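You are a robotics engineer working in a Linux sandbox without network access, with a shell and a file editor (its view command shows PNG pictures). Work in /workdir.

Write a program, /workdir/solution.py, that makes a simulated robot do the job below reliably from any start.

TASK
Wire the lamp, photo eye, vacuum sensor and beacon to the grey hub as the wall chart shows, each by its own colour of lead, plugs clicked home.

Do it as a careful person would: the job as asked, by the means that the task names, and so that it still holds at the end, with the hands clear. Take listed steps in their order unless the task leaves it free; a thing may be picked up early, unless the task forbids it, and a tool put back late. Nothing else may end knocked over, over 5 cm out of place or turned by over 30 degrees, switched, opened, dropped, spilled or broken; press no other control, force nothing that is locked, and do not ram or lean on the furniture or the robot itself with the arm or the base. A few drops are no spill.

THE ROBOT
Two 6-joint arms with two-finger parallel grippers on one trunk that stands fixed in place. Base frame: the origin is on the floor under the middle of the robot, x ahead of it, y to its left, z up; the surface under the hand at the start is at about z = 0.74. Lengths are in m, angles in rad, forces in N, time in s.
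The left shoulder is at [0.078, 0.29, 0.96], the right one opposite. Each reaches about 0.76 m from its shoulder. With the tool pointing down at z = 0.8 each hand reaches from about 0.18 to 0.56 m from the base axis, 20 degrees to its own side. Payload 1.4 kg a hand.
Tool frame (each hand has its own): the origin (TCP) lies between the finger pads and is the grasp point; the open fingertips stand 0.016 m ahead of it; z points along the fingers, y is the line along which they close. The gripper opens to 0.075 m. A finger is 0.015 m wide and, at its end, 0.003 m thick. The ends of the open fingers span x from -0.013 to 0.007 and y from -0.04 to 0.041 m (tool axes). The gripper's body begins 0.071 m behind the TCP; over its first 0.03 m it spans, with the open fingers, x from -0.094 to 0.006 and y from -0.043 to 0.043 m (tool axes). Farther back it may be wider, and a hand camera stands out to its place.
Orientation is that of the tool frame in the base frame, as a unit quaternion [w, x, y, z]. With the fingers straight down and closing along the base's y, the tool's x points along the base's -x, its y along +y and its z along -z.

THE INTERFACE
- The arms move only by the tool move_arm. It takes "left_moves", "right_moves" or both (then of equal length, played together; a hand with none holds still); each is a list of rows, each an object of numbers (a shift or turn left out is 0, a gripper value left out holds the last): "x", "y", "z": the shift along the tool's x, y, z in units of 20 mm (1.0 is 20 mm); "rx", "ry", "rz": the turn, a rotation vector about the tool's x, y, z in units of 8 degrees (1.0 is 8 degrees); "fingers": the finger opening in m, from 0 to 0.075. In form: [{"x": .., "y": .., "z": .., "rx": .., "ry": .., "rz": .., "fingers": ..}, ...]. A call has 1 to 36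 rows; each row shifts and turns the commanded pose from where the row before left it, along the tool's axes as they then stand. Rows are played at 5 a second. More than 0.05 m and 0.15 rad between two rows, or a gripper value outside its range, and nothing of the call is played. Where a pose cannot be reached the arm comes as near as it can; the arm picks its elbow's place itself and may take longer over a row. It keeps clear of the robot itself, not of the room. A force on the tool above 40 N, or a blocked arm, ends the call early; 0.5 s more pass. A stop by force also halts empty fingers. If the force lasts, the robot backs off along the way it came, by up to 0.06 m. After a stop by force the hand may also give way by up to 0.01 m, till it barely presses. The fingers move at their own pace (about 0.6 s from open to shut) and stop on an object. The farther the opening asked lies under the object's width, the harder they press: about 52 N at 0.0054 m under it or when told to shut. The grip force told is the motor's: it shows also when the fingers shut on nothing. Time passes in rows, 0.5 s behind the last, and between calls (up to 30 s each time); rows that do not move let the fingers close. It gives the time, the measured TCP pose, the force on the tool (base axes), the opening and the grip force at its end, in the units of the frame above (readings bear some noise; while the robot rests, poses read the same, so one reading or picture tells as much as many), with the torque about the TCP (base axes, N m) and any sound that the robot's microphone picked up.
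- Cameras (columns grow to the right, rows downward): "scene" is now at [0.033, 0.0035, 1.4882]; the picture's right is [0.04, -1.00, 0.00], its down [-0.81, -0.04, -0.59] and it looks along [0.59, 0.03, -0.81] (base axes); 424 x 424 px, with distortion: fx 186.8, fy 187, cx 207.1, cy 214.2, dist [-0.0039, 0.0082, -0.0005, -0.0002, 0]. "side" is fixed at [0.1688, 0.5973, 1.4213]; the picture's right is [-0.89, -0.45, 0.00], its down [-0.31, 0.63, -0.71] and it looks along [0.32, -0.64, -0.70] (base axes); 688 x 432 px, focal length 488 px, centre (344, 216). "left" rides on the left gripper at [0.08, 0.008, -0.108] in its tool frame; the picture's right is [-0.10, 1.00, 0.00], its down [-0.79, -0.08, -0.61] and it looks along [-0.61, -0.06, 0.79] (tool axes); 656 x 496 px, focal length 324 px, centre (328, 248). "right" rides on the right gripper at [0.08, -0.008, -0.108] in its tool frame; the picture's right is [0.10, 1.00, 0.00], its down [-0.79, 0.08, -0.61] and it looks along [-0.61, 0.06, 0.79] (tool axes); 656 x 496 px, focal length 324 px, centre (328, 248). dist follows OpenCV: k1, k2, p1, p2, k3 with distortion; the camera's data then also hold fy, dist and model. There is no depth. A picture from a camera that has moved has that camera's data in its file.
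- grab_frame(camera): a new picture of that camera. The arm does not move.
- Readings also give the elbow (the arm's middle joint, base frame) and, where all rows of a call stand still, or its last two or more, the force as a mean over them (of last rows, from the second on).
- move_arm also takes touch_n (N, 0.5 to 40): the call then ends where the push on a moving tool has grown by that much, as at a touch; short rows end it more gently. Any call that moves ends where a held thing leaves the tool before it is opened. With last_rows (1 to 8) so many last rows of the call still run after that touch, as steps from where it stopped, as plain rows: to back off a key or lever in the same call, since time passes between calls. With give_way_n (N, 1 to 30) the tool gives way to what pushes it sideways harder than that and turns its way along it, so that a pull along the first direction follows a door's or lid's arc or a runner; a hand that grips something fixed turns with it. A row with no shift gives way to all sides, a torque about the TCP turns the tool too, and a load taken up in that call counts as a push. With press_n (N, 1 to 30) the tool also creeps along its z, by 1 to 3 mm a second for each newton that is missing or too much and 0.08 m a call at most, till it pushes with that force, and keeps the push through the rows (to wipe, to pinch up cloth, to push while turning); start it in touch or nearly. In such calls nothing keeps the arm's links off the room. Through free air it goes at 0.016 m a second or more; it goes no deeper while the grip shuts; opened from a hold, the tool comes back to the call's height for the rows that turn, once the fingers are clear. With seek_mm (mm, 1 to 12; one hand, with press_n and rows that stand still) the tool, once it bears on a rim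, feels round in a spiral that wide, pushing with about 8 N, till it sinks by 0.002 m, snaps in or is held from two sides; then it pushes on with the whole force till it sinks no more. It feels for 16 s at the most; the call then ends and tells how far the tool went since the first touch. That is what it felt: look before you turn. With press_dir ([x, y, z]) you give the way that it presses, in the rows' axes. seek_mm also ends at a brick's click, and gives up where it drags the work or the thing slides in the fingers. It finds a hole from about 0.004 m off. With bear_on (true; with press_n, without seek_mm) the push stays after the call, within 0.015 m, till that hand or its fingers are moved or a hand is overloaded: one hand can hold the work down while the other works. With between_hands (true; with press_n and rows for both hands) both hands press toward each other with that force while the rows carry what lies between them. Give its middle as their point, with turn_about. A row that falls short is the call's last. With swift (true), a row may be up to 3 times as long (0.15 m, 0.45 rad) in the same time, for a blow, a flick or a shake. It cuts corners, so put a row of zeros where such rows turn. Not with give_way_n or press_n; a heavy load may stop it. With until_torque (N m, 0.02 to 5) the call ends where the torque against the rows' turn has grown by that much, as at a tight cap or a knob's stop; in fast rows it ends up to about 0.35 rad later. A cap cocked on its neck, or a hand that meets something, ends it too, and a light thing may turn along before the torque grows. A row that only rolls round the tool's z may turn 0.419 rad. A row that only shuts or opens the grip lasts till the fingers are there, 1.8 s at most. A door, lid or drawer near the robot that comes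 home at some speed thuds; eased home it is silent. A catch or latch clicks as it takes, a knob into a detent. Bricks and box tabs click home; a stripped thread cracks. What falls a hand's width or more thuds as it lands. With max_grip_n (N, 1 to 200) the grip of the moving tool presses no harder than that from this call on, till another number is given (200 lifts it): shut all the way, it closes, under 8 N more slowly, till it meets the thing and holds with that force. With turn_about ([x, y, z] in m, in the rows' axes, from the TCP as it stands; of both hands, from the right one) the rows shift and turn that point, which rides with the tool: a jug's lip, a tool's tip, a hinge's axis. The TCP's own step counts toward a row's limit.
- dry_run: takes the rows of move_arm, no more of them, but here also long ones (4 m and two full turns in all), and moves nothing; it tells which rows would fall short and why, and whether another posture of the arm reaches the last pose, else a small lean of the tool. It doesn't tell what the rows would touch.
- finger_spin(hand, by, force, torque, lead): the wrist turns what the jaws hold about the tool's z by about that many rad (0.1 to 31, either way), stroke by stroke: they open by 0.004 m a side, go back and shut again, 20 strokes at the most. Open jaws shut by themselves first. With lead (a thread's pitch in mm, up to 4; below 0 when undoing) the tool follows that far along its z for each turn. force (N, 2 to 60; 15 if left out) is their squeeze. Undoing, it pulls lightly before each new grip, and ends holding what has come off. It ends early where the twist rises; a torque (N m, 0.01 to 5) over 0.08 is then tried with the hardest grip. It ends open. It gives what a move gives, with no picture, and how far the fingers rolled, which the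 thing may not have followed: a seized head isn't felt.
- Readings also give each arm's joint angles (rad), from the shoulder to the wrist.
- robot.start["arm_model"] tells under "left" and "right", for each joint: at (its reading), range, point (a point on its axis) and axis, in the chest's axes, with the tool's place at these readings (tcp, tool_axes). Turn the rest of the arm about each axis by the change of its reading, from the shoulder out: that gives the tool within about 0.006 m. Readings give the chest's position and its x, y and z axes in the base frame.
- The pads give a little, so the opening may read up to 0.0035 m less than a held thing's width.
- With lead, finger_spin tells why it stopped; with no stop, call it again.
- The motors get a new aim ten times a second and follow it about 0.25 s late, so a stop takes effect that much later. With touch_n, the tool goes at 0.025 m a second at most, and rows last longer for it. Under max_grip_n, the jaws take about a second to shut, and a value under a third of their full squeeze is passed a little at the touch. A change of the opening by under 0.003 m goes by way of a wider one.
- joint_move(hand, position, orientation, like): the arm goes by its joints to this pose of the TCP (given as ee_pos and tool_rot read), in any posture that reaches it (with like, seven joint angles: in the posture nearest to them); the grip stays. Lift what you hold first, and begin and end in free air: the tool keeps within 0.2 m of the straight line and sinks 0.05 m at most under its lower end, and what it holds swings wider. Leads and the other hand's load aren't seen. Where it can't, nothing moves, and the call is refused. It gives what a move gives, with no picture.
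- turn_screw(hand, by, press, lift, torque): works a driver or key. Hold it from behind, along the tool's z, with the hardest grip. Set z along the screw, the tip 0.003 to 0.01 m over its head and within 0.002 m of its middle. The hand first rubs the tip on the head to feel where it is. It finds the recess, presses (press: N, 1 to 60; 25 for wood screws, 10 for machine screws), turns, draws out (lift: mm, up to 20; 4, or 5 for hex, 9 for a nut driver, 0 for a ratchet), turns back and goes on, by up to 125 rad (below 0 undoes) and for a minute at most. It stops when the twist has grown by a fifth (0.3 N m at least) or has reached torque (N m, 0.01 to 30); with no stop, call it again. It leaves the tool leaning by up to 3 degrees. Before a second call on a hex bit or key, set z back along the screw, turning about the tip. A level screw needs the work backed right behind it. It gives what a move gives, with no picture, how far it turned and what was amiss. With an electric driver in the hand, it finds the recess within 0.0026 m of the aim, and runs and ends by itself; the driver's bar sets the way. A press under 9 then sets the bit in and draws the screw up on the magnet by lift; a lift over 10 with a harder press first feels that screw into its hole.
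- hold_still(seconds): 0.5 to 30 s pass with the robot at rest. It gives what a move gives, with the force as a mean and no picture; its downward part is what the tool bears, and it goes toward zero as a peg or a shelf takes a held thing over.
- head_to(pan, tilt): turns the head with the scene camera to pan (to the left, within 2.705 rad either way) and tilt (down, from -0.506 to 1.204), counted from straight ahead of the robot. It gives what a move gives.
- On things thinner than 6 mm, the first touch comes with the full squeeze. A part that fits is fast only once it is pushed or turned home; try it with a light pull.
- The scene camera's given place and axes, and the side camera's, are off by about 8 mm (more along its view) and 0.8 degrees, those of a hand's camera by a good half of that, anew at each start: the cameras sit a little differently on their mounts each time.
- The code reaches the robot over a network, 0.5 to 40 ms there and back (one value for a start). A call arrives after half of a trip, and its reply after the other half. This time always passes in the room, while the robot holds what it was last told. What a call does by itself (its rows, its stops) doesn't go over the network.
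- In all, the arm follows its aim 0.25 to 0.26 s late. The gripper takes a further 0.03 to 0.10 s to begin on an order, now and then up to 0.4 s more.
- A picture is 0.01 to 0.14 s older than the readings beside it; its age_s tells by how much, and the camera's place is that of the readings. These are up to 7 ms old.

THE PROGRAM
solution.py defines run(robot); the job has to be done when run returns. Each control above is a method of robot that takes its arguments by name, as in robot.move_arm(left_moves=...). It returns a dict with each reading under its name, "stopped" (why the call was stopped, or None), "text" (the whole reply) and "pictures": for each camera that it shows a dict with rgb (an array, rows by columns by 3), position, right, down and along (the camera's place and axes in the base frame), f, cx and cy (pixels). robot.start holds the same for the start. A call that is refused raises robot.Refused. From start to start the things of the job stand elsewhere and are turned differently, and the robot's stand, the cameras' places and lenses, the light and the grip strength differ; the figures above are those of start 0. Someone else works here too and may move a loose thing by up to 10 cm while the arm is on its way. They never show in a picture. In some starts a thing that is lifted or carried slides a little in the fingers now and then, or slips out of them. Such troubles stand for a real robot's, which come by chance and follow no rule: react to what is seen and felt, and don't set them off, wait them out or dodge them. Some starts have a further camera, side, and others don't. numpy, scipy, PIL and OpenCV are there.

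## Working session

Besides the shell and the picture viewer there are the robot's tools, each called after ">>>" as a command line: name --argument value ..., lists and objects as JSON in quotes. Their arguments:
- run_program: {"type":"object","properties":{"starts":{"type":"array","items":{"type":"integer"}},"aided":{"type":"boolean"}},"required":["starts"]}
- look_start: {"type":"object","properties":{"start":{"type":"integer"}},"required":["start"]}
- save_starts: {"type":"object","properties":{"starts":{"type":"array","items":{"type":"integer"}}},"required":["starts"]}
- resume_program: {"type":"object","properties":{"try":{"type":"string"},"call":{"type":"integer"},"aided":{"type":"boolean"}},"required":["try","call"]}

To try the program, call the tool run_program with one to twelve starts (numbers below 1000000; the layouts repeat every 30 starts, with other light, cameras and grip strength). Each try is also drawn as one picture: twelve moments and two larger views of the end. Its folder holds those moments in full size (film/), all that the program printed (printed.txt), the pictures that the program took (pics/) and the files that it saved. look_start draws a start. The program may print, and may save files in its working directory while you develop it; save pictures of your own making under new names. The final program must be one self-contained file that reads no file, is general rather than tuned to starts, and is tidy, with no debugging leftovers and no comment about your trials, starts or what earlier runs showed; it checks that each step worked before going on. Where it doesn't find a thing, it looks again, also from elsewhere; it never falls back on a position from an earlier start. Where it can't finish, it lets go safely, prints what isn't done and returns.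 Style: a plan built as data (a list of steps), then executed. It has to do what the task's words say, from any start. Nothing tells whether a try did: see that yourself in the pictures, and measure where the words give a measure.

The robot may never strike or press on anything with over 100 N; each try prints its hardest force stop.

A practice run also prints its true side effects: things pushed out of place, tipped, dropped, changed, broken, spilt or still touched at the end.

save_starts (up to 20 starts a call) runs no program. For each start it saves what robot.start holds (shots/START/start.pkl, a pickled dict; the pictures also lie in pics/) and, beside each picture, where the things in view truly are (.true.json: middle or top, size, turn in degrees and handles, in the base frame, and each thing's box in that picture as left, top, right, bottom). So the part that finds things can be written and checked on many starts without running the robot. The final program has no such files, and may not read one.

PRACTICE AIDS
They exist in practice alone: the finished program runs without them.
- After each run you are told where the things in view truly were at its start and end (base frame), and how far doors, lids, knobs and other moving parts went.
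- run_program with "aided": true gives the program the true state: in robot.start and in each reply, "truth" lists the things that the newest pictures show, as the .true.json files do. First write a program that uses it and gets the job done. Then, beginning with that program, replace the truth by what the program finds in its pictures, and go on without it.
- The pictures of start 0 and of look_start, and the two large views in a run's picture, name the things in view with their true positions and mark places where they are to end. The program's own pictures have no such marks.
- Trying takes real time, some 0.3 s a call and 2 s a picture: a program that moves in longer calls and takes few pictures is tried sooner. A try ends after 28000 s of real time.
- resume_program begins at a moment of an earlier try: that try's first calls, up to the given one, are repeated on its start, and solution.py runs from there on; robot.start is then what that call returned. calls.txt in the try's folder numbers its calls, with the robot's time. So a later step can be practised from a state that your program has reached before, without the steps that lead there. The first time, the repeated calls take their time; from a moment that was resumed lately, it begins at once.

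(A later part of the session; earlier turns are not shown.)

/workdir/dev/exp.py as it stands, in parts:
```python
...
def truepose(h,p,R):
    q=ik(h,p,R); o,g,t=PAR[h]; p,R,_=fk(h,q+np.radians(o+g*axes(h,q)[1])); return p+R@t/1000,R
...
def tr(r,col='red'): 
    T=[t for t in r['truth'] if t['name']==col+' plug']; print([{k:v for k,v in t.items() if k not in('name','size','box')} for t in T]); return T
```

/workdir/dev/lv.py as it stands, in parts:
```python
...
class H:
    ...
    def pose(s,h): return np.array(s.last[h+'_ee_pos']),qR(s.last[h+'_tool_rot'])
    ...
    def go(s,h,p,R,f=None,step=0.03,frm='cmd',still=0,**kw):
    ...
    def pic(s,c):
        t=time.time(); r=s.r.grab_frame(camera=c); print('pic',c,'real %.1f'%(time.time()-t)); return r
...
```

View /workdir/pics/m1.png

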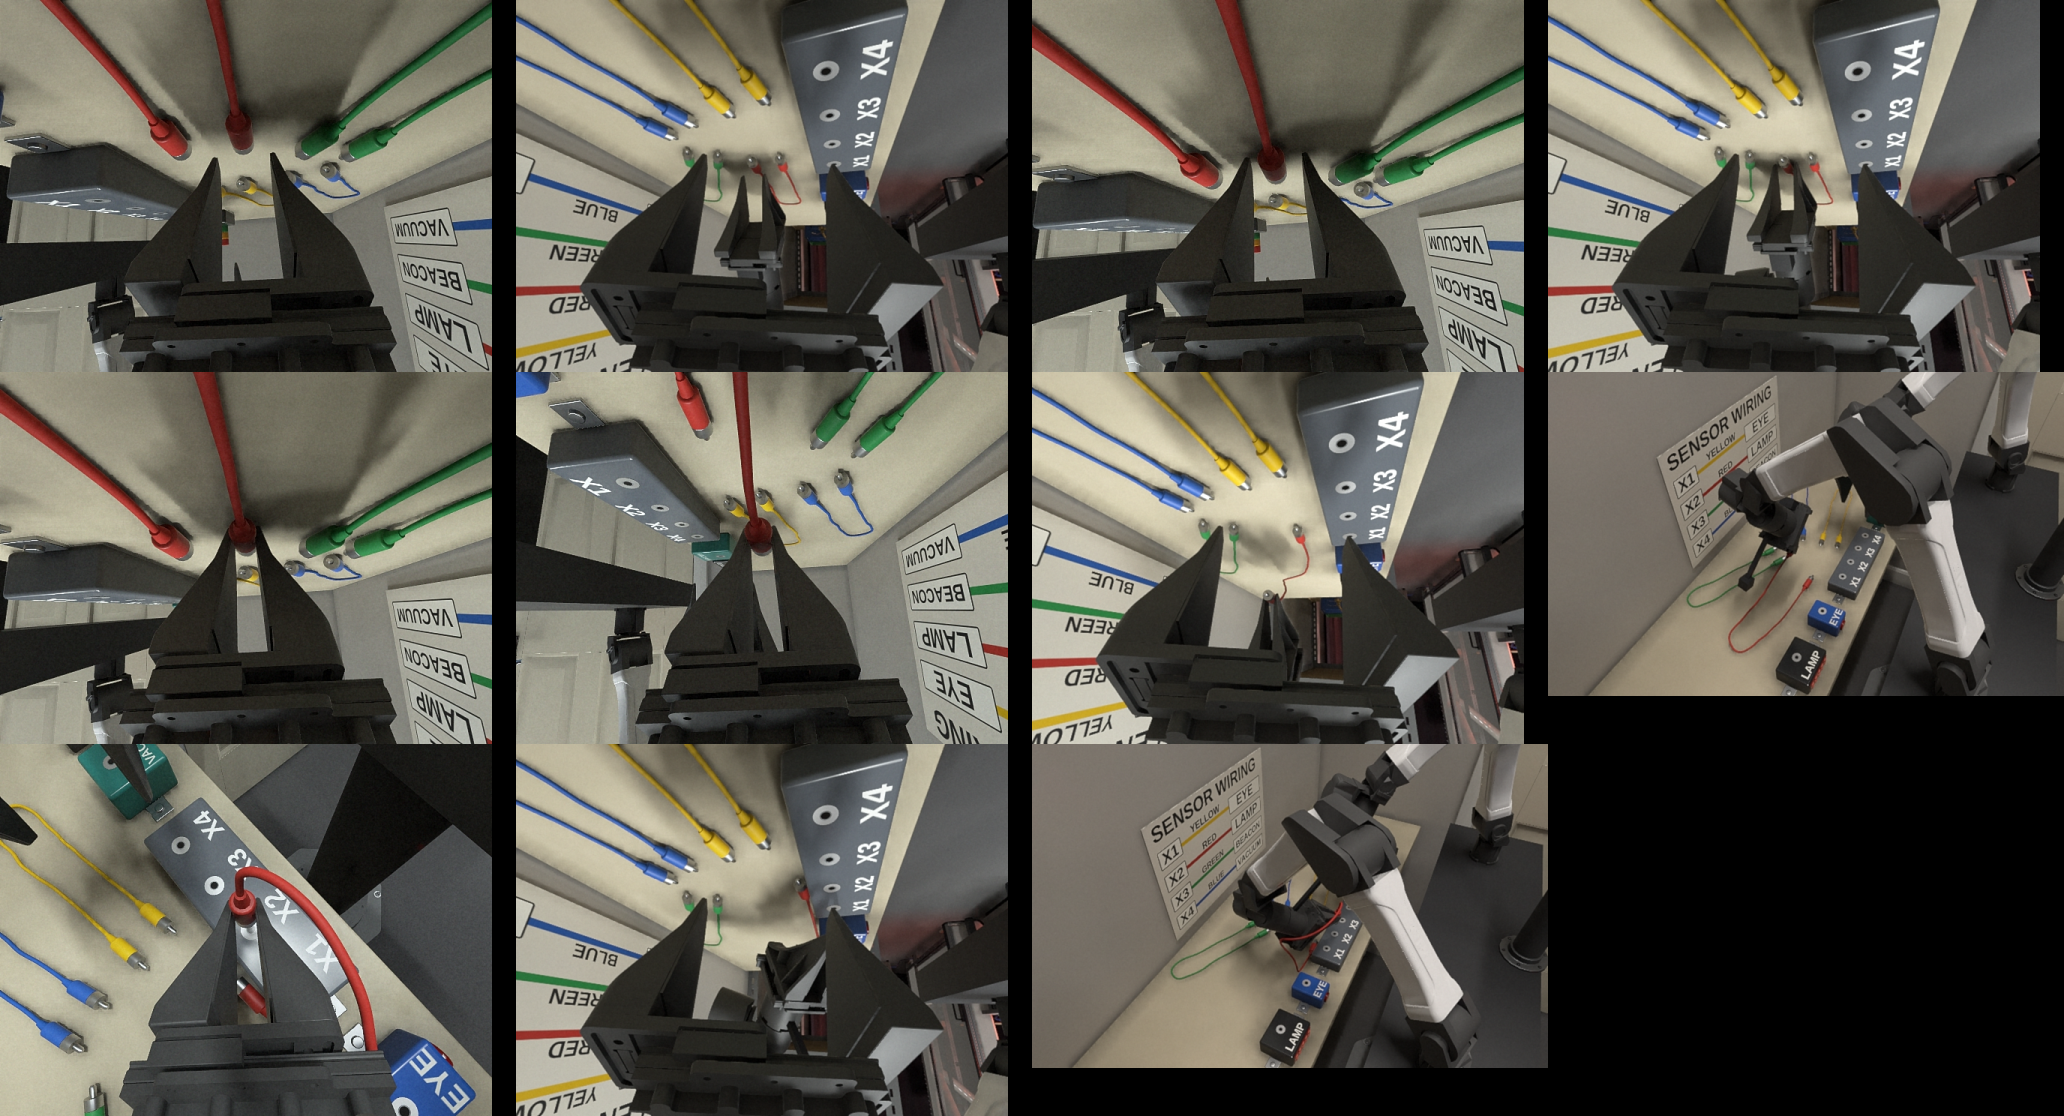

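```bash
cd /workdir; ls dev runs; cat dev/base.py dev/kin.py; cat solution.py | tail -80
```

```text
dev:
ba.py
ba0.pkl
ba1.pkl
ba13.pkl
base.py
cams0.pkl
em.py
em2.py
exp.py
f1.py
fing.pkl
fing.py
g1.py
geo.py
kin.py
lib.py
lv.py
mont.py
obs.py
obs0.pkl
obs1.pkl
obs13.pkl
prof.py
vis.py
zoom.py

runs:
003_start0
004_start0
004_start1
004_start13
005_start0
import numpy as np, time, pickle
from scipy.spatial.transform import Rotation as Rot
np.set_printoptions(precision=4, suppress=True, linewidth=200)
def qR(q): return Rot.from_quat([q[1],q[2],q[3],q[0]]).as_matrix()
def rv(v): return Rot.from_rotvec(v).as_matrix()
def lg(R): return Rot.from_matrix(R).as_rotvec()
DOWN=np.diag([-1.,1,-1])
class H:
    def __init__(s,robot):
        s.r=robot; s.last=robot.start
        s.cmd={h:s.pose(h) for h in('left','right')}
    def pose(s,h): return np.array(s.last[h+'_ee_pos']),qR(s.last[h+'_tool_rot'])
    def rows(s,p0,R0,p,R,step=0.03,ang=0.12,n=None):
        w=lg(R0.T@R)
        n=n or int(max(1,np.ceil(np.linalg.norm(p-p0)/step),np.ceil(np.linalg.norm(w)/ang)))
        out=[]
        for i in range(n):
            Ri=R0@rv(w*i/n); d=Ri.T@(p-p0)/n/0.02; t=w/n/np.radians(8)
            out.append(dict(x=d[0],y=d[1],z=d[2],rx=t[0],ry=t[1],rz=t[2]))
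        return [{k:float(v) for k,v in r.items()} for r in out]
    def go(s,h,p,R,f=None,step=0.03,frm='cmd',still=0,**kw):
        p=np.array(p,float)
        p0,R0=s.cmd[h] if frm=='cmd' else s.pose(h)
        rows=s.rows(p0,R0,p,R,step)+[{'x':0.0}for _ in range(still)]
        if f is not None: rows[0]['fingers']=f
        t=time.time()
        s.last=s.r.move_arm(**{h+'_moves':rows},**kw)
        s.cmd[h]=(p,R)
        pm,Rm=s.pose(h)
        print('go',h,len(rows),'t',s.last['time'],'real %.1f'%(time.time()-t),'p',pm,'err',(pm-p)*1000,np.degrees(lg(Rm@R.T)).round(2),'F',s.last[h+'_force'],'w',s.last[h+'_width'],'q',s.last[h+'_joint angles'],s.last['stopped'],list(s.last.get('pictures',{})))
        return s.last
    def pic(s,c):
        t=time.time(); r=s.r.grab_frame(camera=c); print('pic',c,'real %.1f'%(time.time()-t)); return r
import numpy as np
LO=np.array([-2.583,-1.536,0.30,-1.536,0.035,-2.059]);HI=np.array([3.019,2.059,3.054,1.536,3.107,2.059])
SIDE={'left':-1,'right':1}
UP=np.array([0,0,1.])
WRIST=np.array([-0.0443,0,-0.1664])
def ik(hand,p,R):
    s=SIDE[hand]
    W=p+R@WRIST-[0.06,-0.3*s,0.96]
    az=np.arctan2(W[...,1],W[...,0]); e=np.stack([np.cos(az),np.sin(az),0*az],-1); n=np.cross(UP,e)
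    dot=lambda a,b:(a*b).sum(-1)
    z=R[...,2]; pw=np.arctan2(-z[...,2],dot(z,e)); sw=np.arcsin(np.clip(dot(z,n),-1,1))
    r=dot(W,e)-0.02-0.0739*np.cos(pw); h=W[...,2]+0.0739*np.sin(pw)
    d=np.hypot(r,h); a,b=0.264,0.2523
    el=np.arctan2(h,r); A=np.arccos(np.clip((a*a+d*d-b*b)/(2*a*d),-1,1)); B=np.arccos(np.clip((b*b+d*d-a*a)/(2*b*d),-1,1))
    q2=np.pi/2-el-A; q3=B-el-q2+1.811; q4=pw-(B-el)-0.2404
    x0=-e*np.sin(pw)[...,None]-UP*np.cos(pw)[...,None]
    roll=np.arctan2(dot(np.cross(x0,R[...,0]),z),dot(x0,R[...,0]))
    return np.stack([s*az,q2,q3,q4,np.pi/2-s*sw,s*roll],-1)
def fk(hand,q):
    s=SIDE[hand]; q=np.asarray(q)[...,None]
    az=s*q[...,0,0]; e=np.stack([np.cos(az),np.sin(az),0*az],-1); n=np.cross(UP,e)
    ray=lambda t:e*np.cos(t)-UP*np.sin(t)
    tf=q[...,1,:]+q[...,2,:]-1.811; pw=tf+q[...,3,:]+0.2404; sw=s*(np.pi/2-q[...,4,:]); ro=s*q[...,5,:]
    S=np.array([0.06,-0.3*s,0.96])+0.02*e; E=S+0.264*ray(q[...,1,:]-np.pi/2); F=E+0.2523*ray(tf); W=F+0.0739*ray(pw)
    z=ray(pw)*np.cos(sw)+n*np.sin(sw); x0=ray(pw+np.pi/2); x=x0*np.cos(ro)+np.cross(z,x0)*np.sin(ro)
    R=np.stack([x,np.cross(z,x),z],-1)
    return W-R@WRIST,R,(S,E,F,W,W-0.045*x0)
def margin(hand,p,R):
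    q=ik(hand,p,R); return np.minimum(q-LO,HI-q).min(-1)
    cv2.fillConvexPoly(m,cv2.convexHull(np.round(v.proj(p+B@R.T)).astype(np.int32)),0)
    return cv2.erode(m,np.ones((2*grow+1,)*2,np.uint8),borderValue=0)
RING=0.0085
CIRC=np.array([[np.cos(a),np.sin(a),0] for a in np.arange(36)*np.pi/18])
def fit_ring(v,c,reach=(4,2)):
    c0=c
    for r in reach:
        u,n=normals(v,c+RING*CIRC,np.cross(UP,CIRC)); e,s=edges(v.chan('white'),u,n,r); ok=(s>max(2,0.3*np.median(s)))&(sample(v.free,e,0)>0)
        f=lambda x:np.r_[((v.proj(x+RING*CIRC)-e)*n).sum(1)[ok]/(r/8),(x-c0)/0.02]
        c,_=solve(f,c,3,-3)
    res=f(c)[:-3]*r/8
    return c,(abs(res)<0.5).sum()/len(CIRC)
# plug: s measured from body middle toward the tip
BODY_R,HALF,TIP=0.0069,0.0112,0.0288
PROFILE=np.array([[-0.035,.002],[-0.0231,.002],[-0.023,.0028],[-HALF-1e-4,.0044],[-HALF,BODY_R],[HALF,BODY_R]])
def covers(v,c,a,uv):
    d=v.ray(uv); t=np.linalg.norm(c-v.t)+np.linspace(-.035,.035,71); Q=v.t-c+d[:,None]*t[:,None]; s=Q@a
    return ((Q*Q).sum(-1)-s*s<np.interp(s,*PROFILE.T,left=0,right=0)**2).any(1)
def plug_outline(v,c,a):
    e=v.t-c; e1=e-a*(e@a); D=np.linalg.norm(e1); e1/=D; e2=np.cross(a,e1)
    lim=np.arccos(min(BODY_R/D,1)); rows=[]
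    for sg in(1,-1):
        rows+=[(s,BODY_R,sg*lim,0) for s in np.linspace(-.009,.009,8)]+[(s,np.interp(s,*PROFILE.T),sg*lim,0) for s in np.linspace(-.021,-.014,4)]
    arc=np.linspace(-1,1,9)
    rows+=[(HALF,BODY_R,t,1) for t in arc*lim*.8]+[(-HALF,BODY_R,t,-1) for t in (np.pi+arc*1.3 if e@a<-HALF else arc*lim*.85)]
    s,r,t,k=np.array(rows).T[...,None]; rad=np.cos(t)*e1+np.sin(t)*e2; P=c+s*a+r*rad
    u,n=normals(v,P,np.where(k==0,a,np.cross(a,rad))); out=v.proj(P+1e-4*np.where(k==0,rad,k*a))-u
    return u,n*np.sign((n*out).sum(1))[:,None]
def fit_plug(views,colour,c,a,sc=(.01,.01,.01),sa=.3,reach=(5,3,2),extra=None):
    c0,a0=c,a; x=np.zeros(6); get=lambda x:(c0+x[:3],unit(a0+x[3:]))
    for r in reach:
        O=[];tot=0
        for v in views:
            u,n=plug_outline(v,*get(x)); e,s=edges(v.chan(colour),u,n,r)
            vis=~covers(v,*get(x),u+1.5*n)&(sample(v.free,u-2*n,0)>0); tot+=vis.sum(); O.append((v,e,n,vis&(s>1.2)))
        f=lambda x:np.concatenate([((plug_outline(v,*get(x))[0]-e)*n).sum(1)[ok]/(r/5) for v,e,n,ok in O]+[x[:3]/sc,x[3:]/sa])
        x,Hs=solve(f,x,2,-6)
    res=f(x)[:-6]*r/5
    return *get(x),(abs(res)<1).sum()/max(tot,30),res
def axes(h,q):
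    p,R,(S,E,F,W,_)=fk(h,q); J=np.zeros((6,6))
    for j in range(6):
        p2,R2,_=fk(h,q+1e-6*np.eye(6)[j]); J[:,j]=np.r_[p2-p,lg(R2@R.T)]/1e-6
    G=p+R@[-0.035,0,-0.10]; pts=[((S+E)/2,1.0,1),(E,0.4,1),((E+F)/2,0.7,2),(F,0.3,2),(W,0.4,3),(G,0.9,5)]
    org=[S,S,E,F,W,W]; tau=np.array([sum(np.cross(c-org[j],-9.81*m*UP)@J[3:,j] for c,m,k in pts if k>=j) for j in range(6)])
    return J,tau
PAR={'left':([-0.9,0,.1,.4,-2,-3.3],[0,.05,-.05,.72,.22,-.29],[.7,0,-1.4]),'right':([-.7,-.9,.7,.7,-1.6,.6],[0,.11,-.13,.67,.87,.86],[-.1,.3,-.2])}
def truepose(h,p,R):
    q=ik(h,p,R); o,g,t=PAR[h]; p,R,_=fk(h,q+np.radians(o+g*axes(h,q)[1])); return p+R@t/1000,R
def readq(h,p,R):
    o,g,t=PAR[h]; q=ik(h,p-R@t/1000,R); return q-np.radians(o+g*axes(h,q)[1])
def pickR(u,a):
    a=np.radians(a); z=u*np.cos(a)-UP*abs(np.sin(a)); x=(u-z*np.cos(a))/np.sin(a); return np.stack([x,np.cross(z,x),z],1)
def insR(phi,a):
    phi=np.radians(phi);b=np.array([np.cos(phi),np.sin(phi),0]);a=np.radians(a); z=-UP*np.cos(a)-b*abs(np.sin(a)); x=(-UP-z*np.cos(a))/np.sin(a); return np.stack([x,np.cross(z,x),z],1)
import sys
sys.stdout=open('log.txt','w',buffering=1)
def lin(h,k,p,R,**kw): return h.go(k,*fk(k,readq(k,p,R))[:2],**kw)
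def settle(h,k,p,R,n=3):
    pr,Rr,_=fk(k,readq(k,p,R))
    for i in range(n):
        pm,Rm=h.pose(k)
        if np.linalg.norm(pm-pr)<0.0006: break
        h.go(k,h.cmd[k][0]+0.8*(pr-pm),rv(0.8*lg(Rr@Rm.T))@h.cmd[k][1],still=1)
def tr(r,col='red'): 
    T=[t for t in r['truth'] if t['name']==col+' plug']; print([{k:v for k,v in t.items() if k not in('name','size','box')} for t in T]); return T
def run(robot):
    h=H(robot); k='left'
    Ro=rv([0,0,np.radians(70)])@rv([0,-0.55,0])@DOWN
    h.jgo('right',ik('right',np.array([0.36,-0.06,0.85]),Ro),f=0.075)
    u=unit(np.array([-0.04,-1,0])); c=np.array([0.44,0.127,0.747])-0.003*u; R=pickR(u,-50); g=np.array([0.0,0,0.0115])
    p=c-R@g
    h.jgo(k,readq(k,p+[0,0,.1],R),f=0.03); lin(h,k,p+[0,0,.02],R); settle(h,k,p+[0,0,.02],R); h.pic(k); h.pic('right')
    r=h.go(k,h.cmd[k][0]-[0,0,.035],h.cmd[k][1],step=0.004,touch_n=4); print(r['text'][:200], truepose(k,*h.pose(k))[0]-p); h.pic(k); h.pic('right')
    r=h.go(k,*h.cmd[k],f=0.0,still=2); print(r['text'][:400]); tr(h.pic(k))
    h.go(k,h.cmd[k][0]+[0,0,.1],h.cmd[k][1]); tr(h.pic(k)); h.pic('right'); h.pic('side')
    R2=insR(55,-50); s=np.array([0.324,0.0456,0.773]); p2=s+[0,0,TIP+0.03]-R2@g
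    print(readq(k,p2,R2)); h.jgo(k,readq(k,p2+[0,0,.05],R2)); lin(h,k,p2,R2); settle(h,k,p2,R2)
    tr(h.pic(k)); h.pic('right'); h.pic('side')
    print(repr(h.cmd))
```

```bash
cd /workdir; cat dev/vis.py; cat dev/exp.py; tail -60 dev/lib.py
```

```text
import cv2
from scipy import ndimage as ndi
from scipy.optimize import least_squares
MOUNT={'left':(np.array([0.0798,0.008,-0.108]),Rot.from_matrix([[-0.0975,-0.7868,-0.6094],[0.9952,-0.0773,-0.0597],[0,-0.6124,0.7906]]).as_matrix()),
 'right':(np.array([0.0798,-0.008,-0.108]),Rot.from_matrix([[0.0975,-0.7868,-0.6094],[0.9952,0.0773,0.0597],[0,-0.6124,0.7906]]).as_matrix())}
FINGER=np.array([[7.9,20.8,-49.6],[6.2,7.1,-12.3],[5.6,2.55,16.25],[4.7,0.12,15.75],[-5.5,0.14,15.9],[-17.8,0.05,1.8],[-43.7,1.7,-27.4]])/1000
def unit(v): return v/np.linalg.norm(v,axis=-1,keepdims=True)
class View:
    def __init__(s,rgb,f,t,R):
        s.rgb=rgb.astype(np.float32); s.f=f; s.c=(np.array(rgb.shape[1::-1])-1)/2; s.t=t; s.R=R; s.free=np.ones(rgb.shape[:2],np.uint8); s.ch={}
    def proj(s,P):
        q=(P-s.t)@s.R; return q[...,:2]/np.maximum(q[...,2:],1e-3)*s.f+s.c
    def ray(s,uv):
        uv=np.asarray(uv,float); return unit(np.concatenate([(uv-s.c)/s.f,np.ones(uv.shape[:-1]+(1,))],-1)@s.R.T)
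    def back(s,uv,z):
        d=s.ray(uv); return s.t+d*((z-s.t[2])/d[...,2:])
    def depth(s,P): return (P-s.t)@s.R[:,2]
    def chan(s,n):
        if n not in s.ch:
            r,g,b=np.moveaxis(s.rgb,2,0)
            s.ch[n]={'grey':lambda:(r+g+b)/3,'white':lambda:np.minimum(r,g),'red':lambda:r-1.25*g,'green':lambda:g-np.maximum(r,b),'blue':lambda:b-1.1*g,'yellow':lambda:np.minimum(r,g)-1.35*b}[n]()
        return s.ch[n]
def sample(im,uv,order=1): return ndi.map_coordinates(im,[uv[...,1],uv[...,0]],order=order,mode='constant')
def edges(im,u,n,r):
    s=np.arange(-r-1,r+1.01,.5); v=sample(im,u[:,None]+n[:,None]*s[:,None]); d=-ndi.gaussian_filter1d(v,1.6,axis=1,order=1,mode='nearest')
    k=d[:,1:-1].argmax(1)+1; i=np.arange(len(k)); a,b,c=d[i,k-1],d[i,k],d[i,k+1]
    return u+n*(s[k]+.5*np.clip(.5*(a-c)/(a-2*b+c-1e-9),-1,1))[:,None],b*((b>=a)&(b>=c))
def solve(fun,x,n=3,robust=0,eps=1e-6):
    for _ in range(n):
        r=fun(x); J=np.stack([(fun(x+e)-r)/eps for e in np.eye(len(x))*eps],1); w=np.ones(len(r)); w[:robust]=1/(1+r[:robust]**2/4)
        Hs=J.T@(J*w[:,None]); x=x-np.linalg.solve(Hs,J.T@(r*w))
    return x,Hs
def normals(v,P,T):
    u=v.proj(P); t=unit(v.proj(P+1e-4*T)-u); return u,np.c_[-t[:,1],t[:,0]]
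def finger_pts(w):
    P=[];T=[]
    for sg in (1,-1):
        G=FINGER*[1,sg,1]+[0,sg*w/2,0]
        for a,b,n in zip(G,G[1:],(10,8,2,5,4,8)):
            P+=list(np.linspace(a,b,n+2)[1:-1]); T+=[sg*unit(b-a)]*n
    return np.array(P),np.array(T)
def fit_mount(hand,shots):
    t0,R0=MOUNT[hand]; x=np.zeros(6); sig=np.array([.0045]*3+[.005]*3)
    V=[(View(p['rgb'],p['f'],t0,R0),*finger_pts(w)) for p,w in shots]
    def put(x):
        R=rv(x[3:])@R0
        for v,_,_ in V: v.t,v.R=t0+x[:3],R
    for r in (40,25,15,8,4,3):
        put(x); O=[]
        for v,P,T in V:
            u,n=normals(v,P,T); e,s=edges(-v.chan('grey'),u,n,r); O.append((v,P,e,n*(s>2)[:,None]))
        def f(x): put(x); return np.concatenate([((v.proj(P)-e)*n).sum(1)/(r/10) for v,P,e,n in O]+[x/sig])
        x,_=solve(f,x,4,-6)
    res=f(x)[:-6]
    return V[0][0].t,V[0][0].R,np.mean((abs(res)<2)&(res!=0))
def hand_mask(v,p,R,w,grow=2):
    m=np.ones(v.rgb.shape[:2],np.uint8)
    F=np.vstack([FINGER,[[.008,.024,-.07],[.008,0.003,-.07],[-.08,.002,-.05],[-.08,.02,-.07],[.006,0.001,-.012]]])
    for sg in(1,-1):
        G=F*[1,sg,1]+[0,sg*w/2,0]
        for ix in([1,2,3,4,5,11],[0,1,5,6,7,8,9,10,11]): cv2.fillConvexPoly(m,cv2.convexHull(np.round(v.proj(p+G[ix]@R.T)).astype(np.int32)),0)
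    B=np.array([[x,y,z] for x in(.008,-.09) for y in(-.052,.052) for z in(-.056,-.1)])
    cv2.fillConvexPoly(m,cv2.convexHull(np.round(v.proj(p+B@R.T)).astype(np.int32)),0)
    return cv2.erode(m,np.ones((2*grow+1,)*2,np.uint8),borderValue=0)
RING=0.0085
CIRC=np.array([[np.cos(a),np.sin(a),0] for a in np.arange(36)*np.pi/18])
def fit_ring(v,c,reach=(4,2)):
    c0=c
    for r in reach:
        u,n=normals(v,c+RING*CIRC,np.cross(UP,CIRC)); e,s=edges(v.chan('white'),u,n,r); ok=(s>max(2,0.3*np.median(s)))&(sample(v.free,e,0)>0)
        f=lambda x:np.r_[((v.proj(x+RING*CIRC)-e)*n).sum(1)[ok]/(r/8),(x-c0)/0.02]
        c,_=solve(f,c,3,-3)
    res=f(c)[:-3]*r/8
    return c,(abs(res)<0.5).sum()/len(CIRC)
# plug: s measured from body middle toward the tip
BODY_R,HALF,TIP=0.0069,0.0112,0.0288
PROFILE=np.array([[-0.035,.002],[-0.0231,.002],[-0.023,.0028],[-HALF-1e-4,.0044],[-HALF,BODY_R],[HALF,BODY_R]])
def covers(v,c,a,uv):
    d=v.ray(uv); t=np.linalg.norm(c-v.t)+np.linspace(-.035,.035,71); Q=v.t-c+d[:,None]*t[:,None]; s=Q@a
    return ((Q*Q).sum(-1)-s*s<np.interp(s,*PROFILE.T,left=0,right=0)**2).any(1)
def plug_outline(v,c,a):
    e=v.t-c; e1=e-a*(e@a); D=np.linalg.norm(e1); e1/=D; e2=np.cross(a,e1)
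    lim=np.arccos(min(BODY_R/D,1)); rows=[]
    for sg in(1,-1):
        rows+=[(s,BODY_R,sg*lim,0) for s in np.linspace(-.009,.009,8)]+[(s,np.interp(s,*PROFILE.T),sg*lim,0) for s in np.linspace(-.021,-.014,4)]
    arc=np.linspace(-1,1,9)
    rows+=[(HALF,BODY_R,t,1) for t in arc*lim*.8]+[(-HALF,BODY_R,t,-1) for t in (np.pi+arc*1.3 if e@a<-HALF else arc*lim*.85)]
    s,r,t,k=np.array(rows).T[...,None]; rad=np.cos(t)*e1+np.sin(t)*e2; P=c+s*a+r*rad
    u,n=normals(v,P,np.where(k==0,a,np.cross(a,rad))); out=v.proj(P+1e-4*np.where(k==0,rad,k*a))-u
    return u,n*np.sign((n*out).sum(1))[:,None]
def fit_plug(views,colour,c,a,sc=(.01,.01,.01),sa=.3,reach=(5,3,2),extra=None):
    c0,a0=c,a; x=np.zeros(6); get=lambda x:(c0+x[:3],unit(a0+x[3:]))
    for r in reach:
        O=[];tot=0
        for v in views:
            u,n=plug_outline(v,*get(x)); e,s=edges(v.chan(colour),u,n,r)
            vis=~covers(v,*get(x),u+1.5*n)&(sample(v.free,u-2*n,0)>0); tot+=vis.sum(); O.append((v,e,n,vis&(s>1.2)))
        f=lambda x:np.concatenate([((plug_outline(v,*get(x))[0]-e)*n).sum(1)[ok]/(r/5) for v,e,n,ok in O]+[x[:3]/sc,x[3:]/sa])
        x,Hs=solve(f,x,2,-6)
    res=f(x)[:-6]*r/5
    return *get(x),(abs(res)<1).sum()/max(tot,30),res
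def axes(h,q):
    p,R,(S,E,F,W,_)=fk(h,q); J=np.zeros((6,6))
    for j in range(6):
        p2,R2,_=fk(h,q+1e-6*np.eye(6)[j]); J[:,j]=np.r_[p2-p,lg(R2@R.T)]/1e-6
    G=p+R@[-0.035,0,-0.10]; pts=[((S+E)/2,1.0,1),(E,0.4,1),((E+F)/2,0.7,2),(F,0.3,2),(W,0.4,3),(G,0.9,5)]
    org=[S,S,E,F,W,W]; tau=np.array([sum(np.cross(c-org[j],-9.81*m*UP)@J[3:,j] for c,m,k in pts if k>=j) for j in range(6)])
    return J,tau
PAR={'left':([-0.9,0,.1,.4,-2,-3.3],[0,.05,-.05,.72,.22,-.29],[.7,0,-1.4]),'right':([-.7,-.9,.7,.7,-1.6,.6],[0,.11,-.13,.67,.87,.86],[-.1,.3,-.2])}
def truepose(h,p,R):
    q=ik(h,p,R); o,g,t=PAR[h]; p,R,_=fk(h,q+np.radians(o+g*axes(h,q)[1])); return p+R@t/1000,R
def readq(h,p,R):
    o,g,t=PAR[h]; q=ik(h,p-R@t/1000,R); return q-np.radians(o+g*axes(h,q)[1])
def pickR(u,a):
    a=np.radians(a); z=u*np.cos(a)-UP*abs(np.sin(a)); x=(u-z*np.cos(a))/np.sin(a); return np.stack([x,np.cross(z,x),z],1)
def insR(phi,a):
    phi=np.radians(phi);b=np.array([np.cos(phi),np.sin(phi),0]);a=np.radians(a); z=-UP*np.cos(a)-b*abs(np.sin(a)); x=(-UP-z*np.cos(a))/np.sin(a); return np.stack([x,np.cross(z,x),z],1)
import sys
sys.stdout=open('log.txt','w',buffering=1)
def lin(h,k,p,R,**kw): return h.go(k,*fk(k,readq(k,p,R))[:2],**kw)
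def settle(h,k,p,R,n=3):
    pr,Rr,_=fk(k,readq(k,p,R))
    for i in range(n):
        pm,Rm=h.pose(k)
        if np.linalg.norm(pm-pr)<0.0006: break
        h.go(k,h.cmd[k][0]+0.8*(pr-pm),rv(0.8*lg(Rr@Rm.T))@h.cmd[k][1],still=1)
def tr(r,col='red'): 
    T=[t for t in r['truth'] if t['name']==col+' plug']; print([{k:v for k,v in t.items() if k not in('name','size','box')} for t in T]); return T
    def go(s,h,p,R,f=None,step=0.03,frm='cmd',still=0,**kw):
        p=np.array(p,float)
        p0,R0=s.cmd[h] if frm=='cmd' else s.pose(h)
        rows=s.rows(p0,R0,p,R,step)+[{'x':0.0}for _ in range(still)]
        if f is not None: rows[0]['fingers']=f
        t=time.time()
        s.last=s.r.move_arm(**{h+'_moves':rows},**kw)
        s.cmd[h]=(p,R)
        pm,Rm=s.pose(h)
        print('go',h,len(rows),'t',s.last['time'],'real %.1f'%(time.time()-t),'p',pm,'err',(pm-p)*1000,np.degrees(lg(Rm@R.T)).round(2),'F',s.last[h+'_force'],'w',s.last[h+'_width'],'q',s.last[h+'_joint angles'],s.last['stopped'],list(s.last.get('pictures',{})))
        return s.last
    def pic(s,c):
        t=time.time(); r=s.r.grab_frame(camera=c); print('pic',c,'real %.1f'%(time.time()-t)); return r
import numpy as np
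LO=np.array([-2.583,-1.536,0.30,-1.536,0.035,-2.059]);HI=np.array([3.019,2.059,3.054,1.536,3.107,2.059])
SIDE={'left':-1,'right':1}
UP=np.array([0,0,1.])
WRIST=np.array([-0.0443,0,-0.1664])
def ik(hand,p,R):
    s=SIDE[hand]
    W=p+R@WRIST-[0.06,-0.3*s,0.96]
    az=np.arctan2(W[...,1],W[...,0]); e=np.stack([np.cos(az),np.sin(az),0*az],-1); n=np.cross(UP,e)
    dot=lambda a,b:(a*b).sum(-1)
    z=R[...,2]; pw=np.arctan2(-z[...,2],dot(z,e)); sw=np.arcsin(np.clip(dot(z,n),-1,1))
    r=dot(W,e)-0.02-0.0739*np.cos(pw); h=W[...,2]+0.0739*np.sin(pw)
    d=np.hypot(r,h); a,b=0.264,0.2523
    el=np.arctan2(h,r); A=np.arccos(np.clip((a*a+d*d-b*b)/(2*a*d),-1,1)); B=np.arccos(np.clip((b*b+d*d-a*a)/(2*b*d),-1,1))
    q2=np.pi/2-el-A; q3=B-el-q2+1.811; q4=pw-(B-el)-0.2404
    x0=-e*np.sin(pw)[...,None]-UP*np.cos(pw)[...,None]
    roll=np.arctan2(dot(np.cross(x0,R[...,0]),z),dot(x0,R[...,0]))
    return np.stack([s*az,q2,q3,q4,np.pi/2-s*sw,s*roll],-1)
def fk(hand,q):
    s=SIDE[hand]; q=np.asarray(q)[...,None]
    az=s*q[...,0,0]; e=np.stack([np.cos(az),np.sin(az),0*az],-1); n=np.cross(UP,e)
    ray=lambda t:e*np.cos(t)-UP*np.sin(t)
    tf=q[...,1,:]+q[...,2,:]-1.811; pw=tf+q[...,3,:]+0.2404; sw=s*(np.pi/2-q[...,4,:]); ro=s*q[...,5,:]
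    S=np.array([0.06,-0.3*s,0.96])+0.02*e; E=S+0.264*ray(q[...,1,:]-np.pi/2); F=E+0.2523*ray(tf); W=F+0.0739*ray(pw)
    z=ray(pw)*np.cos(sw)+n*np.sin(sw); x0=ray(pw+np.pi/2); x=x0*np.cos(ro)+np.cross(z,x0)*np.sin(ro)
    R=np.stack([x,np.cross(z,x),z],-1)
    return W-R@WRIST,R,(S,E,F,W,W-0.045*x0)
def margin(hand,p,R):
    q=ik(hand,p,R); return np.minimum(q-LO,HI-q).min(-1)
BALLS=np.array([[0,.03,.005,.015],[0,-.03,.005,.015],[-.03,.04,-.04,.035],[-.03,-.04,-.04,.035],[-.07,.03,-.07,.035],[-.07,-.03,-.07,.035],[-.044,0,-.12,.05],[.088,0,-.118,.025],[.03,0,-.12,.02]])
def clear(hand,q,wall):
    p,R,J=fk(hand,q); P=p[...,None,:]+np.einsum('...ij,kj->...ki',R,BALLS[:,:3]); P=np.concatenate([P,np.stack(J[2:],-2)],-2); r=np.r_[BALLS[:,3],.05,.05,.045]
    d=np.minimum(P[...,2]-0.84,wall-P[...,0]); d=np.minimum(d,np.maximum(P[...,0]-0.18,P[...,2]-0.91)); d=np.minimum(d,0.42-abs(P[...,1]))
    d=np.minimum(d,0.2-SIDE[hand]*P[...,1])
    return (d-r).min(-1)
def jgo(s,h,q,f=None,still=0,quiet=False):
    q0=ik(h,*s.cmd[h]); n=1
    while True:
        p,R,_=fk(h,np.linspace(q0,q,n+1))
        if np.linalg.norm(np.diff(p,axis=0),axis=1).max()<0.04 and max(np.linalg.norm(lg(R[i].T@R[i+1])) for i in range(n))<0.14: break
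        n+=1
    rows=[s.rows(p[i],R[i],p[i+1],R[i+1],n=1)[0] for i in range(n)]+[{'x':0.0} for _ in range(still)]
    if f is not None: rows[0]['fingers']=f
    for i in range(0,len(rows),36): s.last=s.r.move_arm(**{h+'_moves':rows[i:i+36]})
    s.cmd[h]=(p[-1],R[-1]); pm,Rm=s.pose(h)
    if not quiet: print('jgo',h,n,pm,'err',((pm-p[-1])*1000).round(1),np.degrees(lg(Rm@R[-1].T)).round(2),s.last['stopped'])
H.jgo=jgo
```

```bash
cd /workdir; ls runs/005_start0/pics runs/005_start0; cat dev/mont.py dev/zoom.py; tail -5 runs/005_start0/log.txt; cat runs/005_start0/calls.txt | tail -8
```

```text
runs/005_start0:
calls.txt
film
film.png
log.txt
pics
printed.txt
solution.py

runs/005_start0/pics:
000_left.json
000_left.png
000_right.json
000_right.png
000_scene.json
000_scene.png
000_side.json
000_side.png
008_left.json
008_left.png
009_right.json
009_right.png
012_left.json
012_left.png
013_right.json
013_right.png
015_left.json
015_left.png
017_left.json
017_left.png
018_right.json
018_right.png
019_side.json
019_side.png
026_left.json
026_left.png
027_right.json
027_right.png
028_side.json
028_side.png
import sys,cv2,numpy as np
def mont(files,out,cols=3,scale=1.0,rot=False):
    ims=[cv2.imread(f) if isinstance(f,str) else f for f in files]
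    ims=[i for i in ims if i is not None]
    if rot: ims=[i[::-1,::-1].copy() for i in ims]
    ims=[cv2.resize(i,None,fx=scale,fy=scale,interpolation=cv2.INTER_AREA if scale<1 else cv2.INTER_CUBIC) for i in ims]
    h=max(i.shape[0] for i in ims);w=max(i.shape[1] for i in ims)
    rows=(len(ims)+cols-1)//cols
    M=np.zeros((rows*h,cols*w,3),np.uint8)
    for k,i in enumerate(ims):
        M[k//cols*h:k//cols*h+i.shape[0],k%cols*w:k%cols*w+i.shape[1]]=i
    cv2.imwrite(out,M)
if __name__=='__main__':
    mont(sys.argv[4:],sys.argv[1],int(sys.argv[2]),float(sys.argv[3]))
import sys,cv2,numpy as np
sys.path.insert(0,'/workdir/dev')
from mont import mont
def crop(f,x0,y0,x1,y1,s):
    im=cv2.imread(f)[y0:y1,x0:x1]
    im=cv2.resize(im,None,fx=s,fy=s,interpolation=cv2.INTER_CUBIC)
    for x in range((x0+9)//10*10,x1,10):
        X=int((x-x0+.5)*s);cv2.line(im,(X,0),(X,8),(0,255,255),1); cv2.putText(im,str(x),(X-10,20),0,0.35,(0,255,255))
    for y in range((y0+9)//10*10,y1,10):
        Y=int((y-y0+.5)*s);cv2.line(im,(0,Y),(8,Y),(0,255,255),1); cv2.putText(im,str(y),(10,Y+4),0,0.35,(0,255,255))
    return im
{'left': (array([0.3257, 0.0477, 0.8159]), array([[-0.3405, -0.8249, -0.4513],
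       [-0.5664,  0.5631, -0.6018],
       [ 0.7505,  0.0507, -0.6589]])), 'right': (array([ 0.36, -0.06,  0.85]), array([[-0.2916, -0.9397,  0.1788],
       [-0.8011,  0.342 ,  0.4912],
       [-0.5227,  0.    , -0.8525]]))}
18 19.7 s move_arm
19 20.6 s move_arm
20 21.6 s move_arm
21 22.5 s move_arm
22 23.5 s move_arm
23 23.5 s grab_frame
24 23.6 s grab_frame
25 23.6 s grab_frame
```

View /workdir/runs/005_start0/film.png

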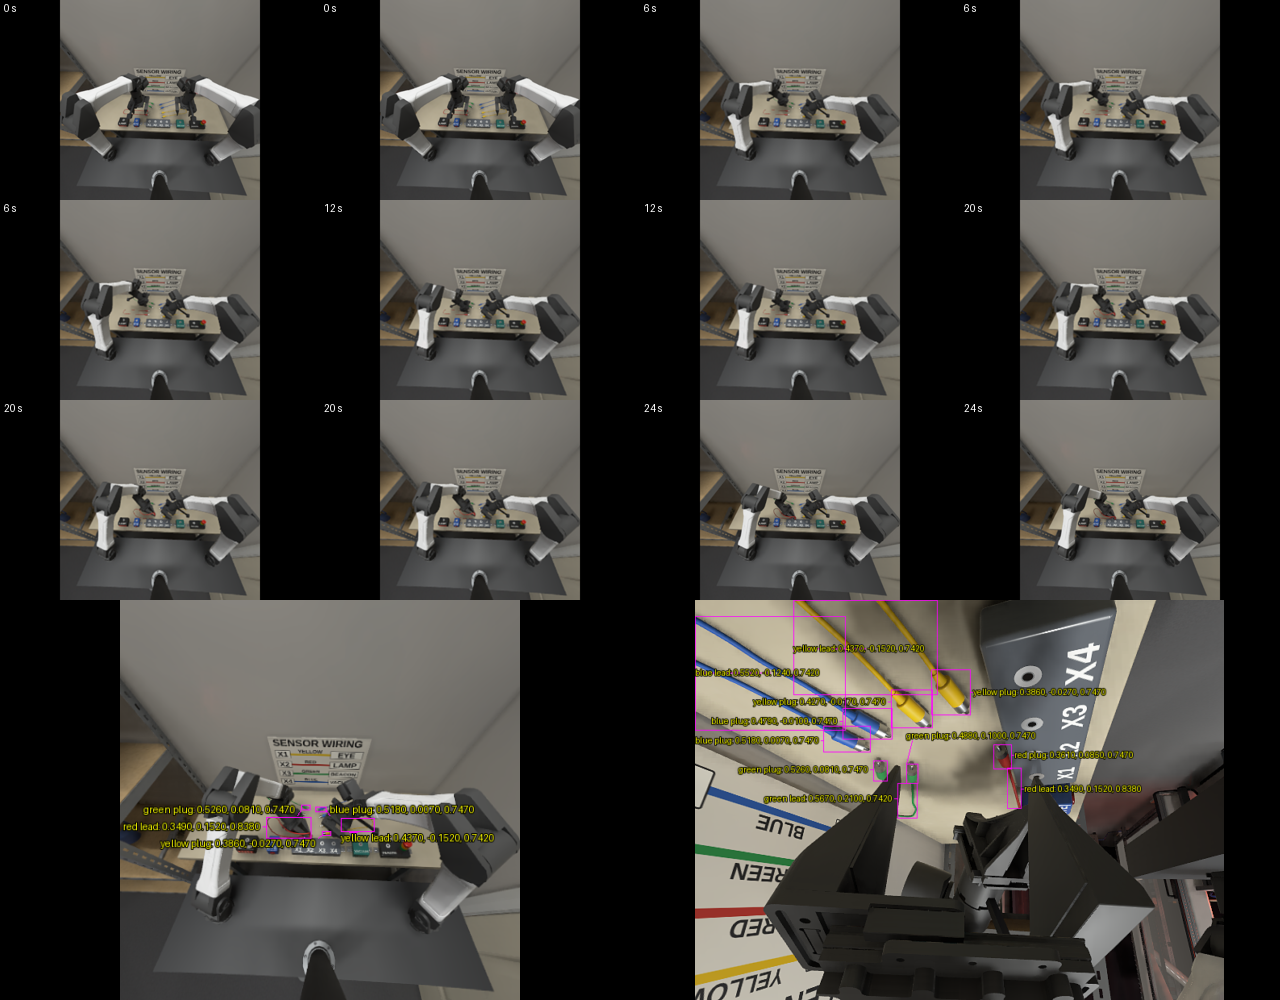

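```bash
cd /workdir; cat dev/lv.py dev/exp.py > solution.py; cat >> solution.py <<'E'
def brief(h,k,tag):
    r=h.last; p,R=truepose(k,*h.pose(k)); print(tag,'t',r['time'],'tcp',p,'F',r[k+'_force'],r.get(k+'_mean force'),'w',r[k+'_width'],'|',r['stopped'],'|',[l for l in r['text'].split('\n') if not l.startswith(('left_','right_','time','chest','head'))])
    T=tr(h.pic('left'))
def run(robot):
    h=H(robot); k='left'
    brief(h,k,'start')
    h.go(k,h.cmd[k][0]-[0,0,.022],h.cmd[k][1],step=0.01); brief(h,k,'down')
    for i in range(8):
        h.go(k,h.cmd[k][0]-[0,0,.004],h.cmd[k][1],step=0.002,still=2); brief(h,k,'step%d'%i)
    h.pic('side')
    print(h.last['text'])
E
```

```text
(no output)
```

>>> resume_program --try "005_start0" --call 25 --aided true

```text
start 0: the program ran to its end; ended at 38 s after 20 calls; force stops 0; side effects: red lead a is still touched; picture: runs/006_start0/film.png
truly, at the start (base frame, m): yellow lead middle [0.437, -0.152, 0.742]; yellow plug middle [0.427, -0.017, 0.747], turned -3.0 degrees; yellow plug middle [0.386, -0.027, 0.747], turned -89.0 degrees; red lead middle [0.425, 0.261, 0.742]; red plug middle [0.44, 0.127, 0.747], turned 157.0 degrees; red plug middle [0.399, 0.129, 0.747], turned 15.0 degrees; green lead middle [0.567, 0.21, 0.742]; green plug middle [0.526, 0.081, 0.747], turned 146.0 degrees; green plug middle [0.488, 0.1, 0.747], turned -4.0 degrees; blue lead middle [0.552, -0.124, 0.742]; blue plug middle [0.518, 0.007, 0.747], turned 11.0 degrees; blue plug middle [0.479, -0.01, 0.747], turned -145.0 degrees
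truly, at the end (base frame, m): yellow lead middle [0.437, -0.152, 0.742]; yellow plug middle [0.427, -0.017, 0.747], turned -3.0 degrees; yellow plug middle [0.386, -0.027, 0.747], turned -89.0 degrees; red lead middle [0.349, 0.149, 0.82]; red plug middle [0.325, 0.045, 0.793], turned 57.0 degrees; red plug middle [0.361, 0.073, 0.747], turned -176.0 degrees; green lead middle [0.567, 0.21, 0.742]; green plug middle [0.526, 0.081, 0.747], turned 146.0 degrees; green plug middle [0.488, 0.1, 0.747], turned -4.0 degrees; blue lead middle [0.552, -0.124, 0.742]; blue plug middle [0.518, 0.007, 0.747], turned 11.0 degrees; blue plug middle [0.479, -0.01, 0.747], turned -145.0 degrees
```

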